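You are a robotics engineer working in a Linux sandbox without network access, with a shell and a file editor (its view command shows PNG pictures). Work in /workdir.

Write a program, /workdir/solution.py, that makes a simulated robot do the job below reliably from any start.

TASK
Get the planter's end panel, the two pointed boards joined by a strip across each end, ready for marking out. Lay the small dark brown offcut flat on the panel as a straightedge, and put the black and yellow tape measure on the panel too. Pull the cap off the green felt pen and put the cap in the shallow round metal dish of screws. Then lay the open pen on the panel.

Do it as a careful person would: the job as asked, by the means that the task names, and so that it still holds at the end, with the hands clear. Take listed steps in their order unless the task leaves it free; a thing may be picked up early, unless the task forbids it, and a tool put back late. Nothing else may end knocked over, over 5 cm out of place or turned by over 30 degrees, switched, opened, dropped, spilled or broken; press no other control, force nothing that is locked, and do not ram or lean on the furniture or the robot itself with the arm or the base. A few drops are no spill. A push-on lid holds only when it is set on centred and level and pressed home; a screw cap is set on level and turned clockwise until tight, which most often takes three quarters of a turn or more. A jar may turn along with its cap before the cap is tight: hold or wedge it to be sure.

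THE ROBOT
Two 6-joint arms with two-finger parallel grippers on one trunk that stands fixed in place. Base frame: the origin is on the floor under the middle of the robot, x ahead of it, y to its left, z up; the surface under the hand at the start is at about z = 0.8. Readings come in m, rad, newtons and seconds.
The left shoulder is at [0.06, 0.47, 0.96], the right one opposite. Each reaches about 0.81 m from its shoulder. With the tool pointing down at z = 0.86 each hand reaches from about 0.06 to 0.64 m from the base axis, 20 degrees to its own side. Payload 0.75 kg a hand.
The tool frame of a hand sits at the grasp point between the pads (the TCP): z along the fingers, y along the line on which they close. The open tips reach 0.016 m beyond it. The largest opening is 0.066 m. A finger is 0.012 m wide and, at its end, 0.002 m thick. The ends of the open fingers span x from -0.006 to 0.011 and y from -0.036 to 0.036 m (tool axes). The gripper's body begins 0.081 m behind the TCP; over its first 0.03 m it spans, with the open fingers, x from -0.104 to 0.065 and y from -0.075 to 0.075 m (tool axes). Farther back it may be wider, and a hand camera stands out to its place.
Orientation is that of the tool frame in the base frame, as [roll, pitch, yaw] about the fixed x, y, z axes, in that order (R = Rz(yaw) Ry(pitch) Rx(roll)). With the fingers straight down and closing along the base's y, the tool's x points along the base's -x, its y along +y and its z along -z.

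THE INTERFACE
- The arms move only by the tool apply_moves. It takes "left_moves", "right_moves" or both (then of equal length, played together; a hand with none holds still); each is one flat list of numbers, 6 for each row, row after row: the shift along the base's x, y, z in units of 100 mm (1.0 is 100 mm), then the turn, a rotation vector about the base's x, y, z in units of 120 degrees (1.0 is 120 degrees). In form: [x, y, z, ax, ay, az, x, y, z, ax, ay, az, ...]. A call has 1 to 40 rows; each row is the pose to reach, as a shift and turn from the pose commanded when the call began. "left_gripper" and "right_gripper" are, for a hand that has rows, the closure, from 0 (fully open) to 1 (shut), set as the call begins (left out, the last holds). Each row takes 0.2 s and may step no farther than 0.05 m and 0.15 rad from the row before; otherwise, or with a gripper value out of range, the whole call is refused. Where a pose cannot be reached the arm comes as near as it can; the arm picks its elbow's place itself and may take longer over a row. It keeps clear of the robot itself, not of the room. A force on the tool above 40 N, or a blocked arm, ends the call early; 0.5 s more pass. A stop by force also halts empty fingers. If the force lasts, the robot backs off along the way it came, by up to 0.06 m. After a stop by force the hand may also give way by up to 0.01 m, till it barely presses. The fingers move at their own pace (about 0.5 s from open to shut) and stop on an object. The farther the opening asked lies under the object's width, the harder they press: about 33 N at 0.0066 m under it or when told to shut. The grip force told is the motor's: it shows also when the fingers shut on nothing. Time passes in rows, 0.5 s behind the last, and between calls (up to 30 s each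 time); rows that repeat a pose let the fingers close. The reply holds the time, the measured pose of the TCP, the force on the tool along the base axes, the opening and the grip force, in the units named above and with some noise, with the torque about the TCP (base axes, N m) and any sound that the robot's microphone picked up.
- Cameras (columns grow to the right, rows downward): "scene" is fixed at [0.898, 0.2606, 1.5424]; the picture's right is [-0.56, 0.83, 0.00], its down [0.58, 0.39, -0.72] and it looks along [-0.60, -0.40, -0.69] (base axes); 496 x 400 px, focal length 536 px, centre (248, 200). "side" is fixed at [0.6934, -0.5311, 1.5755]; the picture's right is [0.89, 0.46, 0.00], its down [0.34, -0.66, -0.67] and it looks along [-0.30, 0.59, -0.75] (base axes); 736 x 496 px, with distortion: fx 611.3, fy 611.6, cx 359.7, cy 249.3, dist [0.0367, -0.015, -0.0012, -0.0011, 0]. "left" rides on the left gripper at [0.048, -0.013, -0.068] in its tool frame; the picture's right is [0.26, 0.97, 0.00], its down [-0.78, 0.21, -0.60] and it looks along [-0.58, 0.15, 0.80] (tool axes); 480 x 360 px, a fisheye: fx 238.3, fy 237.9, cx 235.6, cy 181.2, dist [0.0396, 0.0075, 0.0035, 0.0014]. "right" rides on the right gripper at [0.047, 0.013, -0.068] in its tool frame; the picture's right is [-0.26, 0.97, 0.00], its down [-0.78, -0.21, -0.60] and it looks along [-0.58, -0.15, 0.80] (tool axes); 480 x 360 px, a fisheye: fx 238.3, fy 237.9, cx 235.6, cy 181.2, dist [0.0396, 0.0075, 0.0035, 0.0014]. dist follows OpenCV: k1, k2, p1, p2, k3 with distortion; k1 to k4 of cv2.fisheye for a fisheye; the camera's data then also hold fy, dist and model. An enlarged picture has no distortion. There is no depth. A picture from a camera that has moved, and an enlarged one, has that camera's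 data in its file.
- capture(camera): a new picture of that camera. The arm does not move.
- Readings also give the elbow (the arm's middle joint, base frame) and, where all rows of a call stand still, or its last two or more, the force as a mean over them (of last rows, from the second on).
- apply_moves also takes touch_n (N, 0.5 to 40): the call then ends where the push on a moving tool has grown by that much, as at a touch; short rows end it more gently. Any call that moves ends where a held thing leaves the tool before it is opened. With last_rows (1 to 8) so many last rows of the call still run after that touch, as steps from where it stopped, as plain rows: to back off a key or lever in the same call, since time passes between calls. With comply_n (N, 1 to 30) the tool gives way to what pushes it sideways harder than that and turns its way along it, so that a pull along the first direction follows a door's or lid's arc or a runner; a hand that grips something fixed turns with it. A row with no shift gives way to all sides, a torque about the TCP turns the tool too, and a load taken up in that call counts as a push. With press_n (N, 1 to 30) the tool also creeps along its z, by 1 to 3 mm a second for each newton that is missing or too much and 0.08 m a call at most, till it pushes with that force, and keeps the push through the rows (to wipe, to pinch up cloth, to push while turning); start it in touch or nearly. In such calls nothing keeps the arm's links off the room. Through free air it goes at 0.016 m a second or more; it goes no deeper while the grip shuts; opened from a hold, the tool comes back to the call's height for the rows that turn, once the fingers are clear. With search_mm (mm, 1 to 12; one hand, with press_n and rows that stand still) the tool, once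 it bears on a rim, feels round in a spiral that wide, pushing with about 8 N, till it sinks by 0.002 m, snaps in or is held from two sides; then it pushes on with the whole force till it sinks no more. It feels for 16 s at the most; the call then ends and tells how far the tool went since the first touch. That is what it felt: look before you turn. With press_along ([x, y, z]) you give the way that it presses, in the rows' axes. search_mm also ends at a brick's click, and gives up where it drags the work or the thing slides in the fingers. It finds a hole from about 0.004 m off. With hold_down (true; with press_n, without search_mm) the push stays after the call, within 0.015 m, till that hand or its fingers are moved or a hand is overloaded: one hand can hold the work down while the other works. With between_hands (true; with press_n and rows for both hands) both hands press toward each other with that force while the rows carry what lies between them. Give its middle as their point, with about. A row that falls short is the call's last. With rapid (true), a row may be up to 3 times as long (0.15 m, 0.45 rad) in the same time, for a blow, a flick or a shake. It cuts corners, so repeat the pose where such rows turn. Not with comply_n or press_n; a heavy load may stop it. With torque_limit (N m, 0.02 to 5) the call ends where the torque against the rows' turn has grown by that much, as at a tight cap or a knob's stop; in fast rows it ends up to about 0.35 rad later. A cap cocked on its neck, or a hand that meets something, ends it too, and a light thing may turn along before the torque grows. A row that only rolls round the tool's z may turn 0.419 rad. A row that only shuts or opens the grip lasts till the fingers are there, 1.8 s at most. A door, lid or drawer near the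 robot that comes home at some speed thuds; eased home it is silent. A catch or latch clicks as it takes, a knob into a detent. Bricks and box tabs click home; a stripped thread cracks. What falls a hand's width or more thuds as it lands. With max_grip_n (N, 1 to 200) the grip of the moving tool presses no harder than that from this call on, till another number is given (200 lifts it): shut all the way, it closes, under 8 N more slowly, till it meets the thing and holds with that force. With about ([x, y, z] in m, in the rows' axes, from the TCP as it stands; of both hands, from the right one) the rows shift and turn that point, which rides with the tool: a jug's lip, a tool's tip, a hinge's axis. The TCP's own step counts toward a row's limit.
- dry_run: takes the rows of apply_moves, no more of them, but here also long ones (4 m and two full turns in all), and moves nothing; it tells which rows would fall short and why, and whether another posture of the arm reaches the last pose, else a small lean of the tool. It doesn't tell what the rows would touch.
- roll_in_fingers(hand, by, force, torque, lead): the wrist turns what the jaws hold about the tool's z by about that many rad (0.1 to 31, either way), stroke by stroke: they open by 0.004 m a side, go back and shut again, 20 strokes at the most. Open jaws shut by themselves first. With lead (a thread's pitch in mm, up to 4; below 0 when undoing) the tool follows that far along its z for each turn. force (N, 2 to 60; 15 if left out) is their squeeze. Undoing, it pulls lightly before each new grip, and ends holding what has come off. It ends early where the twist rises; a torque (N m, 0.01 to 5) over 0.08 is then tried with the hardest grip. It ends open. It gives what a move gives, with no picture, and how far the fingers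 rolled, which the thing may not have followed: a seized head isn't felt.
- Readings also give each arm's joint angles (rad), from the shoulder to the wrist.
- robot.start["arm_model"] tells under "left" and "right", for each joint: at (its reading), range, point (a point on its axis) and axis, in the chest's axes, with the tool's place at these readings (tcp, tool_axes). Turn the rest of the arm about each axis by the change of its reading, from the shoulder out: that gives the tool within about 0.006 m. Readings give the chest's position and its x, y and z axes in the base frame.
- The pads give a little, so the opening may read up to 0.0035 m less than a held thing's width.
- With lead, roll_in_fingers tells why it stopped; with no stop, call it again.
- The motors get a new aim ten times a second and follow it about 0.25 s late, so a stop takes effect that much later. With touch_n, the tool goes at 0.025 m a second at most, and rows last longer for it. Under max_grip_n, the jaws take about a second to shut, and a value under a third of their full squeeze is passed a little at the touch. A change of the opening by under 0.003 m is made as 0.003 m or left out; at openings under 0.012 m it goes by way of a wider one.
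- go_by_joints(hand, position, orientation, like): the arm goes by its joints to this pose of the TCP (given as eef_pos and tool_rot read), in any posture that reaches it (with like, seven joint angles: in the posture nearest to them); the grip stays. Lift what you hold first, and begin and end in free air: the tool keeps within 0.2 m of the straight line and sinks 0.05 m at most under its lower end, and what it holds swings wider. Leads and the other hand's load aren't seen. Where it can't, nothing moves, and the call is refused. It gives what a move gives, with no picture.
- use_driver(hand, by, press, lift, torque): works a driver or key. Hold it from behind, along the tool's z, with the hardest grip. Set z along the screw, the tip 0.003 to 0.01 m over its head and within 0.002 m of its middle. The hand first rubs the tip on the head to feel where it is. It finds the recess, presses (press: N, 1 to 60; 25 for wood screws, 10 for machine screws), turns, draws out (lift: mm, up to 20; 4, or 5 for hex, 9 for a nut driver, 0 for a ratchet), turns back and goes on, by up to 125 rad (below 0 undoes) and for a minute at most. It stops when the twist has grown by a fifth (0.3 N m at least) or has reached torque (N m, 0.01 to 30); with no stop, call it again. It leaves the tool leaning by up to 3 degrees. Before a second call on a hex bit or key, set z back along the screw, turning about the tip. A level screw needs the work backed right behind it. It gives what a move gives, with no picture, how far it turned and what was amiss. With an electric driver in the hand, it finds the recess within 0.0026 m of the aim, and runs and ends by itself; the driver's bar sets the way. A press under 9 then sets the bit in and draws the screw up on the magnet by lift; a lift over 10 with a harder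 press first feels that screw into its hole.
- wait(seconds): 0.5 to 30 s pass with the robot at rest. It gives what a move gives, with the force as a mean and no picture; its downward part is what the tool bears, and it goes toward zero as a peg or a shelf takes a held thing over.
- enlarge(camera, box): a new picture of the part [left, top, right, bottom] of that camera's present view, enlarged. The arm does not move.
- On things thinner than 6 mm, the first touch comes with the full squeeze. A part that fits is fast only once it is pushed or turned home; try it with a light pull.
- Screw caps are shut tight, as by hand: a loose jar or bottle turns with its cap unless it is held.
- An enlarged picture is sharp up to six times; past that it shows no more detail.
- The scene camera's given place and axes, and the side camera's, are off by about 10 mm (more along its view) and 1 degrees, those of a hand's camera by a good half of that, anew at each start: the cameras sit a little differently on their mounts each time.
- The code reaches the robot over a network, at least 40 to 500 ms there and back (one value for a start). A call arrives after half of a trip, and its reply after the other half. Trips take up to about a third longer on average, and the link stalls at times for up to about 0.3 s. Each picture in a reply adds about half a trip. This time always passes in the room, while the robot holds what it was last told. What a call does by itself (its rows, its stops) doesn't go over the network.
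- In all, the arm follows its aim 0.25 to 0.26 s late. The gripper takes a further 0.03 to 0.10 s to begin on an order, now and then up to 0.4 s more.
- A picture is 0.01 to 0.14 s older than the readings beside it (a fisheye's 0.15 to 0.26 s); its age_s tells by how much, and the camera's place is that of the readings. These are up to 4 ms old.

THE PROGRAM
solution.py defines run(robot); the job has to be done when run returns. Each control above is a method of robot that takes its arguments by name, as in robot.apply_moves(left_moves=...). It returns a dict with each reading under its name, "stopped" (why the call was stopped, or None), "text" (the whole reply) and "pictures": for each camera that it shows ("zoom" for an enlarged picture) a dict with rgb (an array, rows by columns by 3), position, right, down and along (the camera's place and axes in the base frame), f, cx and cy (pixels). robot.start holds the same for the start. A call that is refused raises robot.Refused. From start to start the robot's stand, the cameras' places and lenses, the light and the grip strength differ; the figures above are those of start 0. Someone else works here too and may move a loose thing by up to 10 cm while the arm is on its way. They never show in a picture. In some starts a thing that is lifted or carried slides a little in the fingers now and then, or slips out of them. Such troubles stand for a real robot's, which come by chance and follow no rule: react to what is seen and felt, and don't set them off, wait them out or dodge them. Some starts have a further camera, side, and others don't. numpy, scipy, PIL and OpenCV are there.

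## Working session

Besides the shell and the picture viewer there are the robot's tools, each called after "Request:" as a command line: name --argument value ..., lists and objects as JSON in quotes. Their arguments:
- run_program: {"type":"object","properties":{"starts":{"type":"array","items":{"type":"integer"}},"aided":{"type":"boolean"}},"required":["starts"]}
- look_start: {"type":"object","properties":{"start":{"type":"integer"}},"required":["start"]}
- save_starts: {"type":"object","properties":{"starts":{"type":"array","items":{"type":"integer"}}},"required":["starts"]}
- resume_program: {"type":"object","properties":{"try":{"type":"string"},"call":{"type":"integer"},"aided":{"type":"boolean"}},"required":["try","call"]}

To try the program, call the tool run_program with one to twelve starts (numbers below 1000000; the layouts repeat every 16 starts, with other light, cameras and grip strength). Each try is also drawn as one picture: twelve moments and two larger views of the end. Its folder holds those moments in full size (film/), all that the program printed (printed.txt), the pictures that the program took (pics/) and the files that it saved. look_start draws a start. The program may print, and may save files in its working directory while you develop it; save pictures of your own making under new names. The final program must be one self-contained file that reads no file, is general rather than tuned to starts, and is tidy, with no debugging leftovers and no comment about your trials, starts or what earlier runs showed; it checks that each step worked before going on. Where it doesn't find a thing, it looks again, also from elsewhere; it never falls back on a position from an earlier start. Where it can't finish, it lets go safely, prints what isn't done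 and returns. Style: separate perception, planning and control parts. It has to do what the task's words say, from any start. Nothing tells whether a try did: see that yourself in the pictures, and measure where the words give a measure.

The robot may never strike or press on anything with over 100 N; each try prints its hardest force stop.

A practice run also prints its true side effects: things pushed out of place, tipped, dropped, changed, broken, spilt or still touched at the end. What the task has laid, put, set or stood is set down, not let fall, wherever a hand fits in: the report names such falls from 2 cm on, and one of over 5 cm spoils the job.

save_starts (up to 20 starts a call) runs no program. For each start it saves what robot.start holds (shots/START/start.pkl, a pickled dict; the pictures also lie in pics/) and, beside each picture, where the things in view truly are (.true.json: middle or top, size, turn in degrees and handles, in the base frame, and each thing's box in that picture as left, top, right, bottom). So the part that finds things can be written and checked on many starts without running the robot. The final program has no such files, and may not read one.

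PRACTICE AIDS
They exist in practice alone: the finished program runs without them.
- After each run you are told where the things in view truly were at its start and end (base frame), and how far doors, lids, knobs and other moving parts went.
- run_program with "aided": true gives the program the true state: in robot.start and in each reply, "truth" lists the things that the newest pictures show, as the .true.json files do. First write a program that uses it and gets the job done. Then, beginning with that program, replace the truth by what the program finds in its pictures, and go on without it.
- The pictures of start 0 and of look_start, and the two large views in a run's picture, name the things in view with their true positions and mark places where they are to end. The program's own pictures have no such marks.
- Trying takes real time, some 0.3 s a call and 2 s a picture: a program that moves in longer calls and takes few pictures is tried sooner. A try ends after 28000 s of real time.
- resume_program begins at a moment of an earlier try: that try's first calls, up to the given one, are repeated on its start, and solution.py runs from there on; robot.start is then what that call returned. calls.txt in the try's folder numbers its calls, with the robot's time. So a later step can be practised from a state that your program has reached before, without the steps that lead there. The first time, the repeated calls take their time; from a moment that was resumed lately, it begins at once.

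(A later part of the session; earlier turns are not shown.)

Request:
run_program --starts '[0,1,3,4,5,6,7,9,10,11,12]'

```text
start 0: the program ran to its end; ended at 254 s after 127 calls; force stops 9, the hardest at 43 N; side effects: none; picture: runs/017_start0/film.png
truly, at the start (base frame, m): dark offcut middle [0.5, 0.1, 0.81], turned -90.0 degrees; planter end panel middle [0.52, -0.07, 0.819], turned 0.0 degrees; tape measure middle [0.44, -0.25, 0.827], turned 0.0 degrees; felt pen middle [0.32, 0.142, 0.804], turned -91.0 degrees; tape lock middle [0.478, -0.25, 0.833], slid to -0.0 (shut 0.0, open 0.008); tape hook middle [0.45, -0.25, 0.806], slid to -0.0 (shut 0.0, open 0.056); pen cap middle [0.261, 0.142, 0.805], turned -91.0 degrees; wood screw middle [0.455, 0.249, 0.807], turned -12.0 degrees; wood screw middle [0.474, 0.249, 0.807], turned -12.0 degrees; wood screw middle [0.467, 0.251, 0.807], turned 168.0 degrees; screw dish middle [0.48, 0.25, 0.808], turned -90.0 degrees; wood screw middle [0.493, 0.249, 0.807], turned -12.0 degrees; wood screw middle [0.486, 0.251, 0.807], turned 168.0 degrees; wood chip middle [0.628, -0.222, 0.801], turned -30.0 degrees; wood screw middle [0.505, 0.251, 0.807], turned 168.0 degrees; brown screw box left flap middle [0.648, 0.164, 0.91], turned to 6.0 degrees (shut 0.0, open 110.0)
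truly, at the end (base frame, m): dark offcut middle [0.59, 0.098, 0.81], turned -92.0 degrees; planter end panel middle [0.52, -0.07, 0.819], turned 0.0 degrees; tape measure middle [0.44, -0.25, 0.827], turned 0.0 degrees; felt pen middle [0.32, 0.142, 0.804], turned -91.0 degrees; tape lock middle [0.478, -0.25, 0.833], slid to -0.0 (shut 0.0, open 0.008); tape hook middle [0.45, -0.25, 0.806], slid to -0.0 (shut 0.0, open 0.056); wood screw middle [0.467, 0.251, 0.807], turned 168.0 degrees; wood screw middle [0.455, 0.249, 0.807], turned -12.0 degrees; wood screw middle [0.486, 0.251, 0.807], turned 168.0 degrees; wood screw middle [0.474, 0.249, 0.807], turned -12.0 degrees; screw dish middle [0.48, 0.25, 0.808], turned -90.0 degrees; wood screw middle [0.505, 0.251, 0.807], turned 168.0 degrees; wood screw middle [0.493, 0.249, 0.807], turned -12.0 degrees; wood chip middle [0.619, 0.367, 0.801], turned 25.0 degrees; pen cap middle [0.261, 0.142, 0.805], turned -91.0 degrees; short batten middle [0.663, -0.603, 0.827], turned 0.0 degrees
truly, parts that move: tape lock slides from 0 (shut) to 8 (open) mm: -0 at the start, -0 to -0 on the way, -0 at the end; tape hook slides from 0 (shut) to 56 (open) mm: -0 at the start, -0 to -0 on the way, -0 at the end; brown screw box left flap turns from 0 (shut) to 110 (open) degrees: 6 at the start, -0.1 to 12.1 on the way, 12.1 at the end; brown screw box lid turns from 0 (shut) to 170 (open) degrees: 177.2 at the start, 177.2 to 180.1 on the way, 180.1 at the end; brown screw box lock tab turns from -89 (shut) to 110 (open) degrees: 22 at the start, 21.7 to 22 on the way, 21.7 at the end; brown screw box right flap turns from 0 (shut) to 110 (open) degrees: 14 at the start, 13.6 to 14 on the way, 13.6 at the end
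[0] FAULT plan
[61] FAULT poked
[69] no hand can take the offcut as it lies; making way
[77] the left hand fell short of its goal; trying again
[78] no hand can take the offcut as it lies; making way
[80] the left hand was stopped: stopped in row 3 (left hand): the force on the tool passed its limit at 40 N (the readings ar
[81] no hand can take the offcut as it lies; making way
[85] the left hand was stopped: stopped in row 2 (left hand): the force on the tool passed its limit at 40 N (the readings ar
[86] no hand can take the offcut as it lies; making way
[89] the left hand was stopped: stopped in row 2 (left hand): the force on the tool passed its limit at 40 N (the readings ar
[90] no hand can take the offcut as it lies; making way
[94] the left hand was stopped: stopped in row 2 (left hand): the force on the tool passed its limit at 40 N (the readings ar
[95] no hand can take the offcut as it lies; making way
[99] the left hand was stopped: stopped in row 2 (left hand): the force on the tool passed its limit at 40 N (the readings ar
[100] no hand can take the offcut as it lies; making way
[104] the left hand was stopped: stopped in row 2 (left hand): the force on the tool passed its limit at 41 N (the readings ar
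[105] no hand can take the offcut as it lies; making way
[109] the left hand was stopped: stopped in row 2 (left hand): the force on the tool passed its limit at 43 N (the readings ar
[110] no hand can take the offcut as it lies; making way
[114] the left hand was stopped: stopped in row 2 (left hand): the force on the tool passed its limit at 42 N (the readings ar
[115] no hand can take the offcut as it lies; making way
[119] the left hand was stopped: stopped in row 2 (left hand): the force on the tool passed its limit at 40 N (the readings ar
[127] Not done: the offcut lying flat on the panel; the tape measure on the panel; the pen's cap in the dish; the open pen lyi
127 calls

start 1: the program ran to its end; ended at 228 s after 101 calls; force stops 0; side effects: dark offcut was dropped, not set down; dark offcut was let fall 6 cm into its place; picture: runs/017_start1/film.png
truly, at the start (base frame, m): dark offcut middle [0.55, 0.15, 0.81], turned -90.0 degrees; planter end panel middle [0.57, -0.02, 0.819], turned 0.0 degrees; tape measure middle [0.49, -0.2, 0.827], turned 0.0 degrees; felt pen middle [0.37, 0.192, 0.804], turned -91.0 degrees; tape lock middle [0.528, -0.2, 0.833], slid to -0.0 (shut 0.0, open 0.008); tape hook middle [0.5, -0.2, 0.806], slid to -0.0 (shut 0.0, open 0.056); pen cap middle [0.311, 0.192, 0.805], turned -91.0 degrees
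truly, at the end (base frame, m): dark offcut middle [0.518, 0.101, 0.81], turned -3.0 degrees; planter end panel middle [0.57, -0.02, 0.819], turned 0.0 degrees; tape measure middle [0.49, -0.2, 0.827], turned 0.0 degrees; felt pen middle [0.37, 0.192, 0.804], turned -91.0 degrees; wood screw middle [0.505, 0.299, 0.807], turned -12.0 degrees; wood screw middle [0.517, 0.301, 0.807], turned 168.0 degrees; wood screw middle [0.524, 0.299, 0.807], turned -12.0 degrees; wood screw middle [0.536, 0.301, 0.807], turned 168.0 degrees; screw dish middle [0.53, 0.3, 0.808], turned -90.0 degrees; pen cap middle [0.311, 0.192, 0.805], turned -91.0 degrees; wood screw middle [0.543, 0.299, 0.807], turned -12.0 degrees; wood screw middle [0.555, 0.301, 0.807], turned 168.0 degrees; tape lock middle [0.528, -0.2, 0.833], slid to -0.0 (shut 0.0, open 0.008); tape hook middle [0.5, -0.2, 0.806], slid to -0.0 (shut 0.0, open 0.056)
truly, parts that move: tape lock slides from 0 (shut) to 8 (open) mm: -0 at the start, -0 to -0 on the way, -0 at the end; tape hook slides from 0 (shut) to 56 (open) mm: -0 at the start, -0 to -0 on the way, -0 at the end; brown screw box left flap turns from 0 (shut) to 110 (open) degrees: 6 at the start, 6 to 6 on the way, 6 at the end; brown screw box lock tab turns from -89 (shut) to 110 (open) degrees: 22 at the start, 22 to 22 on the way, 22 at the end; brown screw box lid turns from 0 (shut) to 170 (open) degrees: 177.2 at the start, 177.2 to 177.2 on the way, 177.2 at the end
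[0] FAULT plan
[68] the left hand was stopped: stopped in row 19 (left hand): the held thing left the tool; the commanded pose is now the me
[82] no hand can take the offcut as it lies; making way
[83] the offcut can be neither taken nor slid; trying again
[84] no hand can take the offcut as it lies; making way
[85] the offcut can be neither taken nor slid; trying again
[86] no hand can take the offcut as it lies; making way
[87] the offcut can be neither taken nor slid; trying again
[88] no hand can take the offcut as it lies; making way
[89] the offcut can be neither taken nor slid; trying again
[90] no hand can take the offcut as it lies; making way
[91] the offcut can be neither taken nor slid; trying again
[92] no hand can take the offcut as it lies; making way
[93] the offcut can be neither taken nor slid; trying again
[94] no hand can take the offcut as it lies; making way
[95] the offcut can be neither taken nor slid; trying again
[96] no hand can take the offcut as it lies; making way
[97] the offcut can be neither taken nor slid; trying again
[98] no hand can take the offcut as it lies; making way
[99] the offcut can be neither taken nor slid; trying again
[101] Not done: the offcut lying flat on the panel; the tape measure on the panel; the pen's cap in the dish; the open pen lyi
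101 calls

start 3: the program ran to its end; ended at 548 s after 288 calls; force stops 0; side effects: none; picture: runs/017_start3/film.png
truly, at the start (base frame, m): dark offcut middle [0.5, 0.1, 0.81], turned -90.0 degrees; planter end panel middle [0.52, -0.07, 0.819], turned 0.0 degrees; tape measure middle [0.44, -0.25, 0.827], turned 0.0 degrees; felt pen middle [0.32, 0.142, 0.804], turned -91.0 degrees; pen cap middle [0.261, 0.142, 0.805], turned -91.0 degrees; wood screw middle [0.455, 0.249, 0.807], turned -12.0 degrees; wood screw middle [0.474, 0.249, 0.807], turned -12.0 degrees; wood screw middle [0.467, 0.251, 0.807], turned 168.0 degrees; screw dish middle [0.48, 0.25, 0.808], turned -90.0 degrees; wood screw middle [0.493, 0.249, 0.807], turned -12.0 degrees; wood screw middle [0.486, 0.251, 0.807], turned 168.0 degrees; wood screw middle [0.505, 0.251, 0.807], turned 168.0 degrees; tape lock middle [0.478, -0.25, 0.833], slid to -0.0 (shut 0.0, open 0.008); brown screw box left flap middle [0.648, 0.164, 0.91], turned to 6.0 degrees (shut 0.0, open 110.0); brown screw box lock tab middle [0.703, 0.112, 0.912], turned to 22.0 degrees (shut -89.0, open 110.0); brown screw box middle [0.713, 0.142, 0.854], turned -18.0 degrees
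truly, at the end (base frame, m): dark offcut middle [0.451, -0.018, 0.829], turned -1.0 degrees; planter end panel middle [0.52, -0.07, 0.819], turned 0.0 degrees; tape measure middle [0.527, -0.134, 0.845], turned 0.0 degrees; felt pen middle [0.464, -0.075, 0.822], turned 90.0 degrees; pen cap middle [0.479, 0.275, 0.809], turned -85.0 degrees; wood screw middle [0.467, 0.251, 0.807], turned 168.0 degrees; wood screw middle [0.455, 0.249, 0.807], turned -12.0 degrees; started screw middle [0.62, -0.604, 0.845], turned -90.0 degrees; wood screw middle [0.486, 0.251, 0.807], turned 168.0 degrees; wood screw middle [0.474, 0.249, 0.807], turned -12.0 degrees; screw dish middle [0.48, 0.25, 0.808], turned -90.0 degrees; wood screw middle [0.505, 0.251, 0.807], turned 168.0 degrees; wood screw middle [0.493, 0.249, 0.807], turned -12.0 degrees; wood chip middle [0.619, 0.367, 0.801], turned 25.0 degrees; short batten middle [0.663, -0.604, 0.827], turned 0.0 degrees
truly, parts that move: tape lock slides from 0 (shut) to 8 (open) mm: -0 at the start, -0 to -0 on the way, -0 at the end; brown screw box left flap turns from 0 (shut) to 110 (open) degrees: 6 at the start, 6 to 6 on the way, 6 at the end; brown screw box lock tab turns from -89 (shut) to 110 (open) degrees: 22 at the start, 22 to 22 on the way, 22 at the end; brown screw box lid turns from 0 (shut) to 170 (open) degrees: 177.2 at the start, 177.2 to 177.2 on the way, 177.2 at the end; brown screw box right flap turns from 0 (shut) to 110 (open) degrees: 14 at the start, 14 to 14 on the way, 14 at the end; tape hook slides from 0 (shut) to 56 (open) mm: -0 at the start, -0 to -0 on the way, -0 at the end
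[0] FAULT plan
[176] FAULT drop
[181] the cap has left the left hand; trying again
[288] Done: the panel is ready for marking out
288 calls

start 4: the program ran to its end; ended at 546 s after 321 calls; force stops 0; side effects: none; picture: runs/017_start4/film.png
truly, at the start (base frame, m): dark offcut middle [0.55, 0.15, 0.81], turned -90.0 degrees; planter end panel middle [0.57, -0.02, 0.819], turned 0.0 degrees; tape measure middle [0.49, -0.2, 0.827], turned 0.0 degrees; felt pen middle [0.37, 0.192, 0.804], turned -91.0 degrees; pen cap middle [0.311, 0.192, 0.805], turned -91.0 degrees; tape lock middle [0.528, -0.2, 0.833], slid to -0.0 (shut 0.0, open 0.008); wood screw middle [0.505, 0.299, 0.807], turned -12.0 degrees; wood screw middle [0.517, 0.301, 0.807], turned 168.0 degrees; wood screw middle [0.524, 0.299, 0.807], turned -12.0 degrees; screw dish middle [0.53, 0.3, 0.808], turned -90.0 degrees; wood screw middle [0.536, 0.301, 0.807], turned 168.0 degrees; wood screw middle [0.543, 0.299, 0.807], turned -12.0 degrees; wood screw middle [0.555, 0.301, 0.807], turned 168.0 degrees; brown screw box left flap middle [0.698, 0.214, 0.91], turned to 6.0 degrees (shut 0.0, open 110.0); brown screw box lock tab middle [0.753, 0.163, 0.912], turned to 22.0 degrees (shut -89.0, open 110.0); brown screw box lid middle [0.788, 0.27, 0.913], turned to 177.2 degrees (shut 0.0, open 170.0)
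truly, at the end (base frame, m): dark offcut middle [0.501, 0.033, 0.829], turned 0.0 degrees; planter end panel middle [0.57, -0.02, 0.819], turned 0.0 degrees; tape measure middle [0.579, -0.082, 0.845], turned 2.0 degrees; felt pen middle [0.503, -0.037, 0.822], turned 90.0 degrees; pen cap middle [0.53, 0.328, 0.809], turned -98.0 degrees; wood screw middle [0.517, 0.301, 0.807], turned 168.0 degrees; wood screw middle [0.505, 0.299, 0.807], turned -12.0 degrees; wood screw middle [0.524, 0.299, 0.807], turned -12.0 degrees; wood screw middle [0.536, 0.301, 0.807], turned 168.0 degrees; screw dish middle [0.53, 0.3, 0.808], turned -90.0 degrees; wood screw middle [0.543, 0.299, 0.807], turned -12.0 degrees; wood screw middle [0.555, 0.301, 0.807], turned 168.0 degrees; started screw middle [0.67, -0.553, 0.845], turned -90.0 degrees
truly, parts that move: tape lock slides from 0 (shut) to 8 (open) mm: -0 at the start, -0 to -0 on the way, -0 at the end; brown screw box left flap turns from 0 (shut) to 110 (open) degrees: 6 at the start, 6 to 6 on the way, 6 at the end; brown screw box lock tab turns from -89 (shut) to 110 (open) degrees: 22 at the start, 22 to 22 on the way, 22 at the end; brown screw box lid turns from 0 (shut) to 170 (open) degrees: 177.2 at the start, 177.2 to 177.2 on the way, 177.2 at the end; tape hook slides from 0 (shut) to 56 (open) mm: -0 at the start, -0 to -0 on the way, -0 at the end; brown screw box right flap turns from 0 (shut) to 110 (open) degrees: 14 at the start, 14 to 14 on the way, 14 at the end
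[0] FAULT plan
[186] FAULT drop
[191] the open pen has left the right hand; trying again
[321] Done: the panel is ready for marking out
321 calls

start 5: the program ran to its end; ended at 528 s after 254 calls; force stops 0; side effects: none; picture: runs/017_start5/film.png
truly, at the start (base frame, m): dark offcut middle [0.5, 0.15, 0.81], turned -90.0 degrees; planter end panel middle [0.52, -0.02, 0.819], turned 0.0 degrees; tape measure middle [0.44, -0.2, 0.827], turned 0.0 degrees; felt pen middle [0.32, 0.192, 0.804], turned -91.0 degrees; tape lock middle [0.478, -0.2, 0.833], slid to -0.0 (shut 0.0, open 0.008); pen cap middle [0.261, 0.192, 0.805], turned -91.0 degrees; tape hook middle [0.45, -0.2, 0.806], slid to -0.0 (shut 0.0, open 0.056); wood screw middle [0.455, 0.299, 0.807], turned -12.0 degrees; wood screw middle [0.474, 0.299, 0.807], turned -12.0 degrees; wood screw middle [0.467, 0.301, 0.807], turned 168.0 degrees; screw dish middle [0.48, 0.3, 0.808], turned -90.0 degrees; wood screw middle [0.493, 0.299, 0.807], turned -12.0 degrees; wood screw middle [0.486, 0.301, 0.807], turned 168.0 degrees; wood screw middle [0.505, 0.301, 0.807], turned 168.0 degrees; brown screw box left flap middle [0.648, 0.214, 0.91], turned to 6.0 degrees (shut 0.0, open 110.0); wood chip middle [0.628, -0.172, 0.801], turned -30.0 degrees
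truly, at the end (base frame, m): dark offcut middle [0.45, 0.033, 0.829], turned 0.0 degrees; planter end panel middle [0.52, -0.019, 0.819], turned 0.0 degrees; tape measure middle [0.528, -0.083, 0.845], turned 1.0 degrees; felt pen middle [0.461, -0.024, 0.822], turned 91.0 degrees; pen cap middle [0.482, 0.326, 0.809], turned -90.0 degrees; wood screw middle [0.467, 0.301, 0.807], turned 168.0 degrees; wood screw middle [0.455, 0.299, 0.807], turned -12.0 degrees; wood screw middle [0.486, 0.301, 0.807], turned 168.0 degrees; wood screw middle [0.474, 0.299, 0.807], turned -12.0 degrees; screw dish middle [0.48, 0.3, 0.808], turned -90.0 degrees; wood screw middle [0.505, 0.301, 0.807], turned 168.0 degrees; wood screw middle [0.493, 0.299, 0.807], turned -12.0 degrees; short batten middle [0.663, -0.553, 0.827], turned 0.0 degrees; pointed picket middle [0.619, -0.716, 0.809], turned -90.0 degrees
truly, parts that move: tape lock slides from 0 (shut) to 8 (open) mm: -0 at the start, -0 to -0 on the way, -0 at the end; tape hook slides from 0 (shut) to 56 (open) mm: -0 at the start, -0 to -0 on the way, -0 at the end; brown screw box left flap turns from 0 (shut) to 110 (open) degrees: 6 at the start, 6 to 6 on the way, 6 at the end; brown screw box lid turns from 0 (shut) to 170 (open) degrees: 177.2 at the start, 177.2 to 177.2 on the way, 177.2 at the end; brown screw box lock tab turns from -89 (shut) to 110 (open) degrees: 22 at the start, 22 to 22 on the way, 22 at the end; brown screw box right flap turns from 0 (shut) to 110 (open) degrees: 14 at the start, 14 to 14 on the way, 14 at the end
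[0] FAULT plan
[0] FAULT no side
[254] Done: the panel is ready for marking out
254 calls

start 6: the program ran to its end; ended at 470 s after 291 calls; force stops 0; side effects: none; picture: runs/017_start6/film.png
truly, at the start (base frame, m): dark offcut middle [0.5, 0.1, 0.81], turned -90.0 degrees; planter end panel middle [0.52, -0.07, 0.819], turned 0.0 degrees; tape measure middle [0.44, -0.25, 0.827], turned 0.0 degrees; felt pen middle [0.32, 0.142, 0.804], turned -91.0 degrees; pen cap middle [0.261, 0.142, 0.805], turned -91.0 degrees; tape lock middle [0.478, -0.25, 0.833], slid to -0.0 (shut 0.0, open 0.008); wood screw middle [0.455, 0.249, 0.807], turned -12.0 degrees; tape hook middle [0.45, -0.25, 0.806], slid to -0.0 (shut 0.0, open 0.056); wood screw middle [0.474, 0.249, 0.807], turned -12.0 degrees; wood screw middle [0.467, 0.251, 0.807], turned 168.0 degrees; screw dish middle [0.48, 0.25, 0.808], turned -90.0 degrees; wood screw middle [0.493, 0.249, 0.807], turned -12.0 degrees; wood screw middle [0.486, 0.251, 0.807], turned 168.0 degrees; brown screw box left flap middle [0.648, 0.164, 0.91], turned to 6.0 degrees (shut 0.0, open 110.0); brown screw box lock tab middle [0.703, 0.113, 0.912], turned to 22.0 degrees (shut -89.0, open 110.0)
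truly, at the end (base frame, m): dark offcut middle [0.452, -0.017, 0.829], turned 0.0 degrees; planter end panel middle [0.52, -0.071, 0.819], turned 0.0 degrees; tape measure middle [0.527, -0.134, 0.845], turned 1.0 degrees; felt pen middle [0.464, -0.075, 0.822], turned 90.0 degrees; pen cap middle [0.479, 0.276, 0.809], turned -90.0 degrees; wood screw middle [0.467, 0.251, 0.807], turned 168.0 degrees; wood screw middle [0.455, 0.249, 0.807], turned -12.0 degrees; wood screw middle [0.486, 0.251, 0.807], turned 168.0 degrees; wood screw middle [0.474, 0.249, 0.807], turned -12.0 degrees; screw dish middle [0.48, 0.25, 0.808], turned -90.0 degrees; wood screw middle [0.505, 0.251, 0.807], turned 168.0 degrees; wood screw middle [0.493, 0.249, 0.807], turned -12.0 degrees; wood chip middle [0.619, 0.367, 0.801], turned 25.0 degrees; short batten middle [0.663, -0.603, 0.827], turned 0.0 degrees
truly, parts that move: tape lock slides from 0 (shut) to 8 (open) mm: -0 at the start, -0 to -0 on the way, -0 at the end; tape hook slides from 0 (shut) to 56 (open) mm: -0 at the start, -0 to -0 on the way, -0 at the end; brown screw box left flap turns from 0 (shut) to 110 (open) degrees: 6 at the start, 6 to 6 on the way, 6 at the end; brown screw box lock tab turns from -89 (shut) to 110 (open) degrees: 22 at the start, 22 to 22 on the way, 22 at the end; brown screw box lid turns from 0 (shut) to 170 (open) degrees: 177.2 at the start, 177.2 to 177.2 on the way, 177.2 at the end; brown screw box right flap turns from 0 (shut) to 110 (open) degrees: 14 at the start, 14 to 14 on the way, 14 at the end
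[0] FAULT plan
[116] FAULT drop
[120] the tape has left the right hand; trying again
[291] Done: the panel is ready for marking out
291 calls

start 7: the program ran to its end; ended at 445 s after 260 calls; force stops 0; side effects: none; picture: runs/017_start7/film.png
truly, at the start (base frame, m): dark offcut middle [0.55, 0.15, 0.81], turned -90.0 degrees; planter end panel middle [0.57, -0.02, 0.819], turned 0.0 degrees; tape measure middle [0.49, -0.2, 0.827], turned 0.0 degrees; felt pen middle [0.37, 0.192, 0.804], turned -91.0 degrees; tape lock middle [0.528, -0.2, 0.833], slid to -0.0 (shut 0.0, open 0.008); pen cap middle [0.311, 0.192, 0.805], turned -91.0 degrees; wood screw middle [0.505, 0.299, 0.807], turned -12.0 degrees; wood screw middle [0.524, 0.299, 0.807], turned -12.0 degrees; wood screw middle [0.517, 0.301, 0.807], turned 168.0 degrees; screw dish middle [0.53, 0.3, 0.808], turned -90.0 degrees; wood screw middle [0.543, 0.299, 0.807], turned -12.0 degrees; wood screw middle [0.536, 0.301, 0.807], turned 168.0 degrees; wood screw middle [0.555, 0.301, 0.807], turned 168.0 degrees
truly, at the end (base frame, m): dark offcut middle [0.501, 0.034, 0.829], turned -1.0 degrees; planter end panel middle [0.57, -0.021, 0.819], turned 0.0 degrees; tape measure middle [0.578, -0.084, 0.845], turned 1.0 degrees; felt pen middle [0.517, -0.037, 0.822], turned 90.0 degrees; pen cap middle [0.524, 0.326, 0.809], turned -80.0 degrees; wood screw middle [0.517, 0.301, 0.807], turned 168.0 degrees; wood screw middle [0.505, 0.299, 0.807], turned -12.0 degrees; wood screw middle [0.524, 0.299, 0.807], turned -12.0 degrees; wood screw middle [0.536, 0.301, 0.807], turned 168.0 degrees; screw dish middle [0.53, 0.3, 0.808], turned -90.0 degrees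; wood screw middle [0.543, 0.299, 0.807], turned -12.0 degrees; wood screw middle [0.555, 0.301, 0.807], turned 168.0 degrees
truly, parts that move: tape lock slides from 0 (shut) to 8 (open) mm: -0 at the start, -0 to -0 on the way, -0 at the end; brown screw box left flap turns from 0 (shut) to 110 (open) degrees: 6 at the start, 6 to 6 on the way, 6 at the end; brown screw box lock tab turns from -89 (shut) to 110 (open) degrees: 22 at the start, 22 to 22 on the way, 22 at the end; brown screw box lid turns from 0 (shut) to 170 (open) degrees: 177.2 at the start, 177.2 to 177.2 on the way, 177.2 at the end; tape hook slides from 0 (shut) to 56 (open) mm: -0 at the start, -0 to -0 on the way, -0 at the end; brown screw box right flap turns from 0 (shut) to 110 (open) degrees: 14 at the start, 14 to 14 on the way, 14 at the end
[0] FAULT plan
[184] FAULT belief
[260] Done: the panel is ready for marking out
260 calls

start 9: the program ran to its end; ended at 480 s after 265 calls; force stops 0; side effects: none; picture: runs/017_start9/film.png
truly, at the start (base frame, m): dark offcut middle [0.5, 0.1, 0.81], turned -90.0 degrees; planter end panel middle [0.52, -0.07, 0.819], turned 0.0 degrees; tape measure middle [0.44, -0.25, 0.827], turned 0.0 degrees; felt pen middle [0.32, 0.142, 0.804], turned -91.0 degrees; tape lock middle [0.478, -0.25, 0.833], slid to -0.0 (shut 0.0, open 0.008); tape hook middle [0.45, -0.25, 0.806], slid to -0.0 (shut 0.0, open 0.056); pen cap middle [0.261, 0.142, 0.805], turned -91.0 degrees; wood chip middle [0.628, -0.222, 0.801], turned -30.0 degrees; wood screw middle [0.455, 0.249, 0.807], turned -12.0 degrees; wood screw middle [0.474, 0.249, 0.807], turned -12.0 degrees; wood screw middle [0.467, 0.251, 0.807],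 turned 168.0 degrees; screw dish middle [0.48, 0.25, 0.808], turned -90.0 degrees; wood screw middle [0.493, 0.249, 0.807], turned -12.0 degrees; wood screw middle [0.486, 0.251, 0.807], turned 168.0 degrees; wood screw middle [0.505, 0.251, 0.807], turned 168.0 degrees; brown screw box left flap middle [0.648, 0.164, 0.91], turned to 6.0 degrees (shut 0.0, open 110.0)
truly, at the end (base frame, m): dark offcut middle [0.45, -0.017, 0.829], turned 0.0 degrees; planter end panel middle [0.52, -0.07, 0.819], turned 0.0 degrees; tape measure middle [0.528, -0.134, 0.845], turned 0.0 degrees; felt pen middle [0.463, -0.075, 0.822], turned 90.0 degrees; pen cap middle [0.482, 0.277, 0.809], turned -90.0 degrees; wood screw middle [0.467, 0.251, 0.807], turned 168.0 degrees; wood screw middle [0.455, 0.249, 0.807], turned -12.0 degrees; wood screw middle [0.486, 0.251, 0.807], turned 168.0 degrees; wood screw middle [0.474, 0.249, 0.807], turned -12.0 degrees; screw dish middle [0.48, 0.25, 0.808], turned -90.0 degrees; wood screw middle [0.505, 0.251, 0.807], turned 168.0 degrees; wood screw middle [0.493, 0.249, 0.807], turned -12.0 degrees; wood chip middle [0.619, 0.367, 0.801], turned 25.0 degrees; short batten middle [0.663, -0.604, 0.827], turned 0.0 degrees
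truly, parts that move: tape lock slides from 0 (shut) to 8 (open) mm: -0 at the start, -0 to -0 on the way, -0 at the end; tape hook slides from 0 (shut) to 56 (open) mm: -0 at the start, -0 to -0 on the way, -0 at the end; brown screw box left flap turns from 0 (shut) to 110 (open) degrees: 6 at the start, 6 to 6 on the way, 6 at the end; brown screw box lock tab turns from -89 (shut) to 110 (open) degrees: 22 at the start, 22 to 22 on the way, 22 at the end; brown screw box lid turns from 0 (shut) to 170 (open) degrees: 177.2 at the start, 177.2 to 177.2 on the way, 177.2 at the end; brown screw box right flap turns from 0 (shut) to 110 (open) degrees: 14 at the start, 14 to 14 on the way, 14 at the end
[0] FAULT plan
[84] FAULT belief
[265] Done: the panel is ready for marking out
265 calls

start 10: the program ran to its end; ended at 519 s after 322 calls; force stops 1, the hardest at 40 N; side effects: none; picture: runs/017_start10/film.png
truly, at the start (base frame, m): dark offcut middle [0.55, 0.15, 0.81], turned -90.0 degrees; planter end panel middle [0.57, -0.02, 0.819], turned 0.0 degrees; tape measure middle [0.49, -0.2, 0.827], turned 0.0 degrees; felt pen middle [0.37, 0.192, 0.804], turned -91.0 degrees; tape hook middle [0.5, -0.2, 0.806], slid to -0.0 (shut 0.0, open 0.056); tape lock middle [0.528, -0.2, 0.833], slid to -0.0 (shut 0.0, open 0.008); pen cap middle [0.311, 0.192, 0.805], turned -91.0 degrees
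truly, at the end (base frame, m): dark offcut middle [0.499, 0.032, 0.829], turned 0.0 degrees; planter end panel middle [0.57, -0.02, 0.819], turned 0.0 degrees; tape measure middle [0.578, -0.083, 0.845], turned 1.0 degrees; felt pen middle [0.515, -0.036, 0.822], turned 90.0 degrees; wood screw middle [0.517, 0.301, 0.807], turned 168.0 degrees; wood screw middle [0.505, 0.299, 0.807], turned -12.0 degrees; pen cap middle [0.536, 0.322, 0.809], turned -88.0 degrees; wood screw middle [0.524, 0.299, 0.807], turned -12.0 degrees; wood screw middle [0.536, 0.301, 0.807], turned 168.0 degrees; screw dish middle [0.53, 0.3, 0.808], turned -90.0 degrees; wood screw middle [0.543, 0.299, 0.807], turned -12.0 degrees; wood screw middle [0.555, 0.301, 0.807], turned 168.0 degrees
truly, parts that move: tape hook slides from 0 (shut) to 56 (open) mm: -0 at the start, -0 to -0 on the way, -0 at the end; tape lock slides from 0 (shut) to 8 (open) mm: -0 at the start, -0 to -0 on the way, -0 at the end; brown screw box left flap turns from 0 (shut) to 110 (open) degrees: 6 at the start, 6 to 6 on the way, 6 at the end; brown screw box lock tab turns from -89 (shut) to 110 (open) degrees: 22 at the start, 22 to 22 on the way, 22 at the end; brown screw box lid turns from 0 (shut) to 170 (open) degrees: 177.2 at the start, 177.2 to 177.2 on the way, 177.2 at the end; brown screw box right flap turns from 0 (shut) to 110 (open) degrees: 14 at the start, 14 to 14 on the way, 14 at the end
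[0] FAULT plan
[74] FAULT shoved
[189] the left hand was stopped: stopped in row 1 (left hand): the force on the tool passed its limit at 40 N (the readings ar
[322] Done: the panel is ready for marking out
322 calls

start 11: the program ran to its end; ended at 652 s after 363 calls; force stops 0; side effects: none; picture: runs/017_start11/film.png
truly, at the start (base frame, m): dark offcut middle [0.5, 0.15, 0.81], turned -90.0 degrees; planter end panel middle [0.52, -0.02, 0.819], turned 0.0 degrees; tape measure middle [0.44, -0.2, 0.827], turned 0.0 degrees; felt pen middle [0.32, 0.192, 0.804], turned -91.0 degrees; pen cap middle [0.261, 0.192, 0.805], turned -91.0 degrees; tape lock middle [0.478, -0.2, 0.833], slid to -0.0 (shut 0.0, open 0.008); tape hook middle [0.45, -0.2, 0.806], slid to -0.0 (shut 0.0, open 0.056); wood screw middle [0.455, 0.299, 0.807], turned -12.0 degrees; wood screw middle [0.474, 0.299, 0.807], turned -12.0 degrees; wood screw middle [0.467, 0.301, 0.807], turned 168.0 degrees; screw dish middle [0.48, 0.3, 0.808], turned -90.0 degrees; wood screw middle [0.493, 0.299, 0.807], turned -12.0 degrees; wood screw middle [0.486, 0.301, 0.807], turned 168.0 degrees; wood screw middle [0.505, 0.301, 0.807], turned 168.0 degrees; brown screw box left flap middle [0.648, 0.214, 0.91], turned to 6.0 degrees (shut 0.0, open 110.0); wood chip middle [0.628, -0.172, 0.801], turned -30.0 degrees
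truly, at the end (base frame, m): dark offcut middle [0.452, 0.032, 0.829], turned 0.0 degrees; planter end panel middle [0.52, -0.019, 0.819], turned 0.0 degrees; tape measure middle [0.528, -0.082, 0.845], turned 0.0 degrees; felt pen middle [0.464, -0.024, 0.822], turned 93.0 degrees; pen cap middle [0.48, 0.33, 0.809], turned -88.0 degrees; wood screw middle [0.467, 0.301, 0.807], turned 168.0 degrees; wood screw middle [0.455, 0.299, 0.807], turned -12.0 degrees; wood screw middle [0.486, 0.301, 0.807], turned 168.0 degrees; wood screw middle [0.474, 0.299, 0.807], turned -12.0 degrees; screw dish middle [0.48, 0.3, 0.808], turned -90.0 degrees; wood screw middle [0.505, 0.301, 0.807], turned 168.0 degrees; wood screw middle [0.493, 0.299, 0.807], turned -12.0 degrees; wood chip middle [0.619, 0.417, 0.801], turned 25.0 degrees; short batten middle [0.663, -0.553, 0.827], turned 0.0 degrees; pointed picket middle [0.619, -0.716, 0.809], turned -90.0 degrees
truly, parts that move: tape lock slides from 0 (shut) to 8 (open) mm: -0 at the start, -0 to -0 on the way, -0 at the end; tape hook slides from 0 (shut) to 56 (open) mm: -0 at the start, -0 to -0 on the way, -0 at the end; brown screw box left flap turns from 0 (shut) to 110 (open) degrees: 6 at the start, 6 to 6 on the way, 6 at the end; brown screw box lid turns from 0 (shut) to 170 (open) degrees: 177.2 at the start, 177.2 to 177.2 on the way, 177.2 at the end; brown screw box lock tab turns from -89 (shut) to 110 (open) degrees: 22 at the start, 22 to 22 on the way, 22 at the end; brown screw box right flap turns from 0 (shut) to 110 (open) degrees: 14 at the start, 14 to 14 on the way, 14 at the end
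[0] FAULT plan
[183] the second hand missed the pen; trying again
[206] FAULT loose pull
[211] the cap did not come off into the hand; making way
[363] Done: the panel is ready for marking out
363 calls

start 12: the program ran to its end; ended at 458 s after 233 calls; force stops 0; side effects: none; picture: runs/017_start12/film.png
truly, at the start (base frame, m): dark offcut middle [0.5, 0.1, 0.81], turned -90.0 degrees; planter end panel middle [0.52, -0.07, 0.819], turned 0.0 degrees; tape measure middle [0.44, -0.25, 0.827], turned 0.0 degrees; felt pen middle [0.32, 0.142, 0.804], turned -91.0 degrees; tape lock middle [0.478, -0.25, 0.833], slid to -0.0 (shut 0.0, open 0.008); tape hook middle [0.45, -0.25, 0.806], slid to -0.0 (shut 0.0, open 0.056); pen cap middle [0.261, 0.142, 0.805], turned -91.0 degrees; wood screw middle [0.455, 0.249, 0.807], turned -12.0 degrees; wood screw middle [0.474, 0.249, 0.807], turned -12.0 degrees; wood screw middle [0.467, 0.251, 0.807], turned 168.0 degrees; screw dish middle [0.48, 0.25, 0.808], turned -90.0 degrees; wood screw middle [0.493, 0.249, 0.807], turned -12.0 degrees; wood screw middle [0.486, 0.251, 0.807], turned 168.0 degrees; wood screw middle [0.505, 0.251, 0.807], turned 168.0 degrees; brown screw box left flap middle [0.648, 0.164, 0.91], turned to 6.0 degrees (shut 0.0, open 110.0)
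truly, at the end (base frame, m): dark offcut middle [0.45, -0.017, 0.829], turned 1.0 degrees; planter end panel middle [0.52, -0.068, 0.819], turned 0.0 degrees; tape measure middle [0.528, -0.134, 0.845], turned 2.0 degrees; felt pen middle [0.44, 0.092, 0.804], turned -180.0 degrees; wood screw middle [0.467, 0.251, 0.807], turned 168.0 degrees; wood screw middle [0.455, 0.249, 0.807], turned -12.0 degrees; wood screw middle [0.486, 0.251, 0.807], turned 168.0 degrees; wood screw middle [0.474, 0.249, 0.807], turned -12.0 degrees; screw dish middle [0.48, 0.25, 0.808], turned -90.0 degrees; started screw middle [0.62, -0.603, 0.845], turned -90.0 degrees; wood screw middle [0.505, 0.251, 0.807], turned 168.0 degrees; wood screw middle [0.493, 0.249, 0.807], turned -12.0 degrees; wood chip middle [0.619, 0.367, 0.801], turned 25.0 degrees; short batten middle [0.663, -0.603, 0.827], turned 0.0 degrees
truly, parts that move: tape lock slides from 0 (shut) to 8 (open) mm: -0 at the start, -0 to -0 on the way, -0 at the end; tape hook slides from 0 (shut) to 56 (open) mm: -0 at the start, -0 to -0 on the way, -0 at the end; brown screw box left flap turns from 0 (shut) to 110 (open) degrees: 6 at the start, 6 to 6 on the way, 6 at the end; brown screw box lid turns from 0 (shut) to 170 (open) degrees: 177.2 at the start, 177.2 to 177.2 on the way, 177.2 at the end; brown screw box lock tab turns from -89 (shut) to 110 (open) degrees: 22 at the start, 22 to 22 on the way, 22 at the end; brown screw box right flap turns from 0 (shut) to 110 (open) degrees: 14 at the start, 14 to 14 on the way, 14 at the end
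[0] FAULT plan
[183] FAULT give up; trying again
[233] Not done: the pen's cap in the dish; the open pen lying on the panel
233 calls
```

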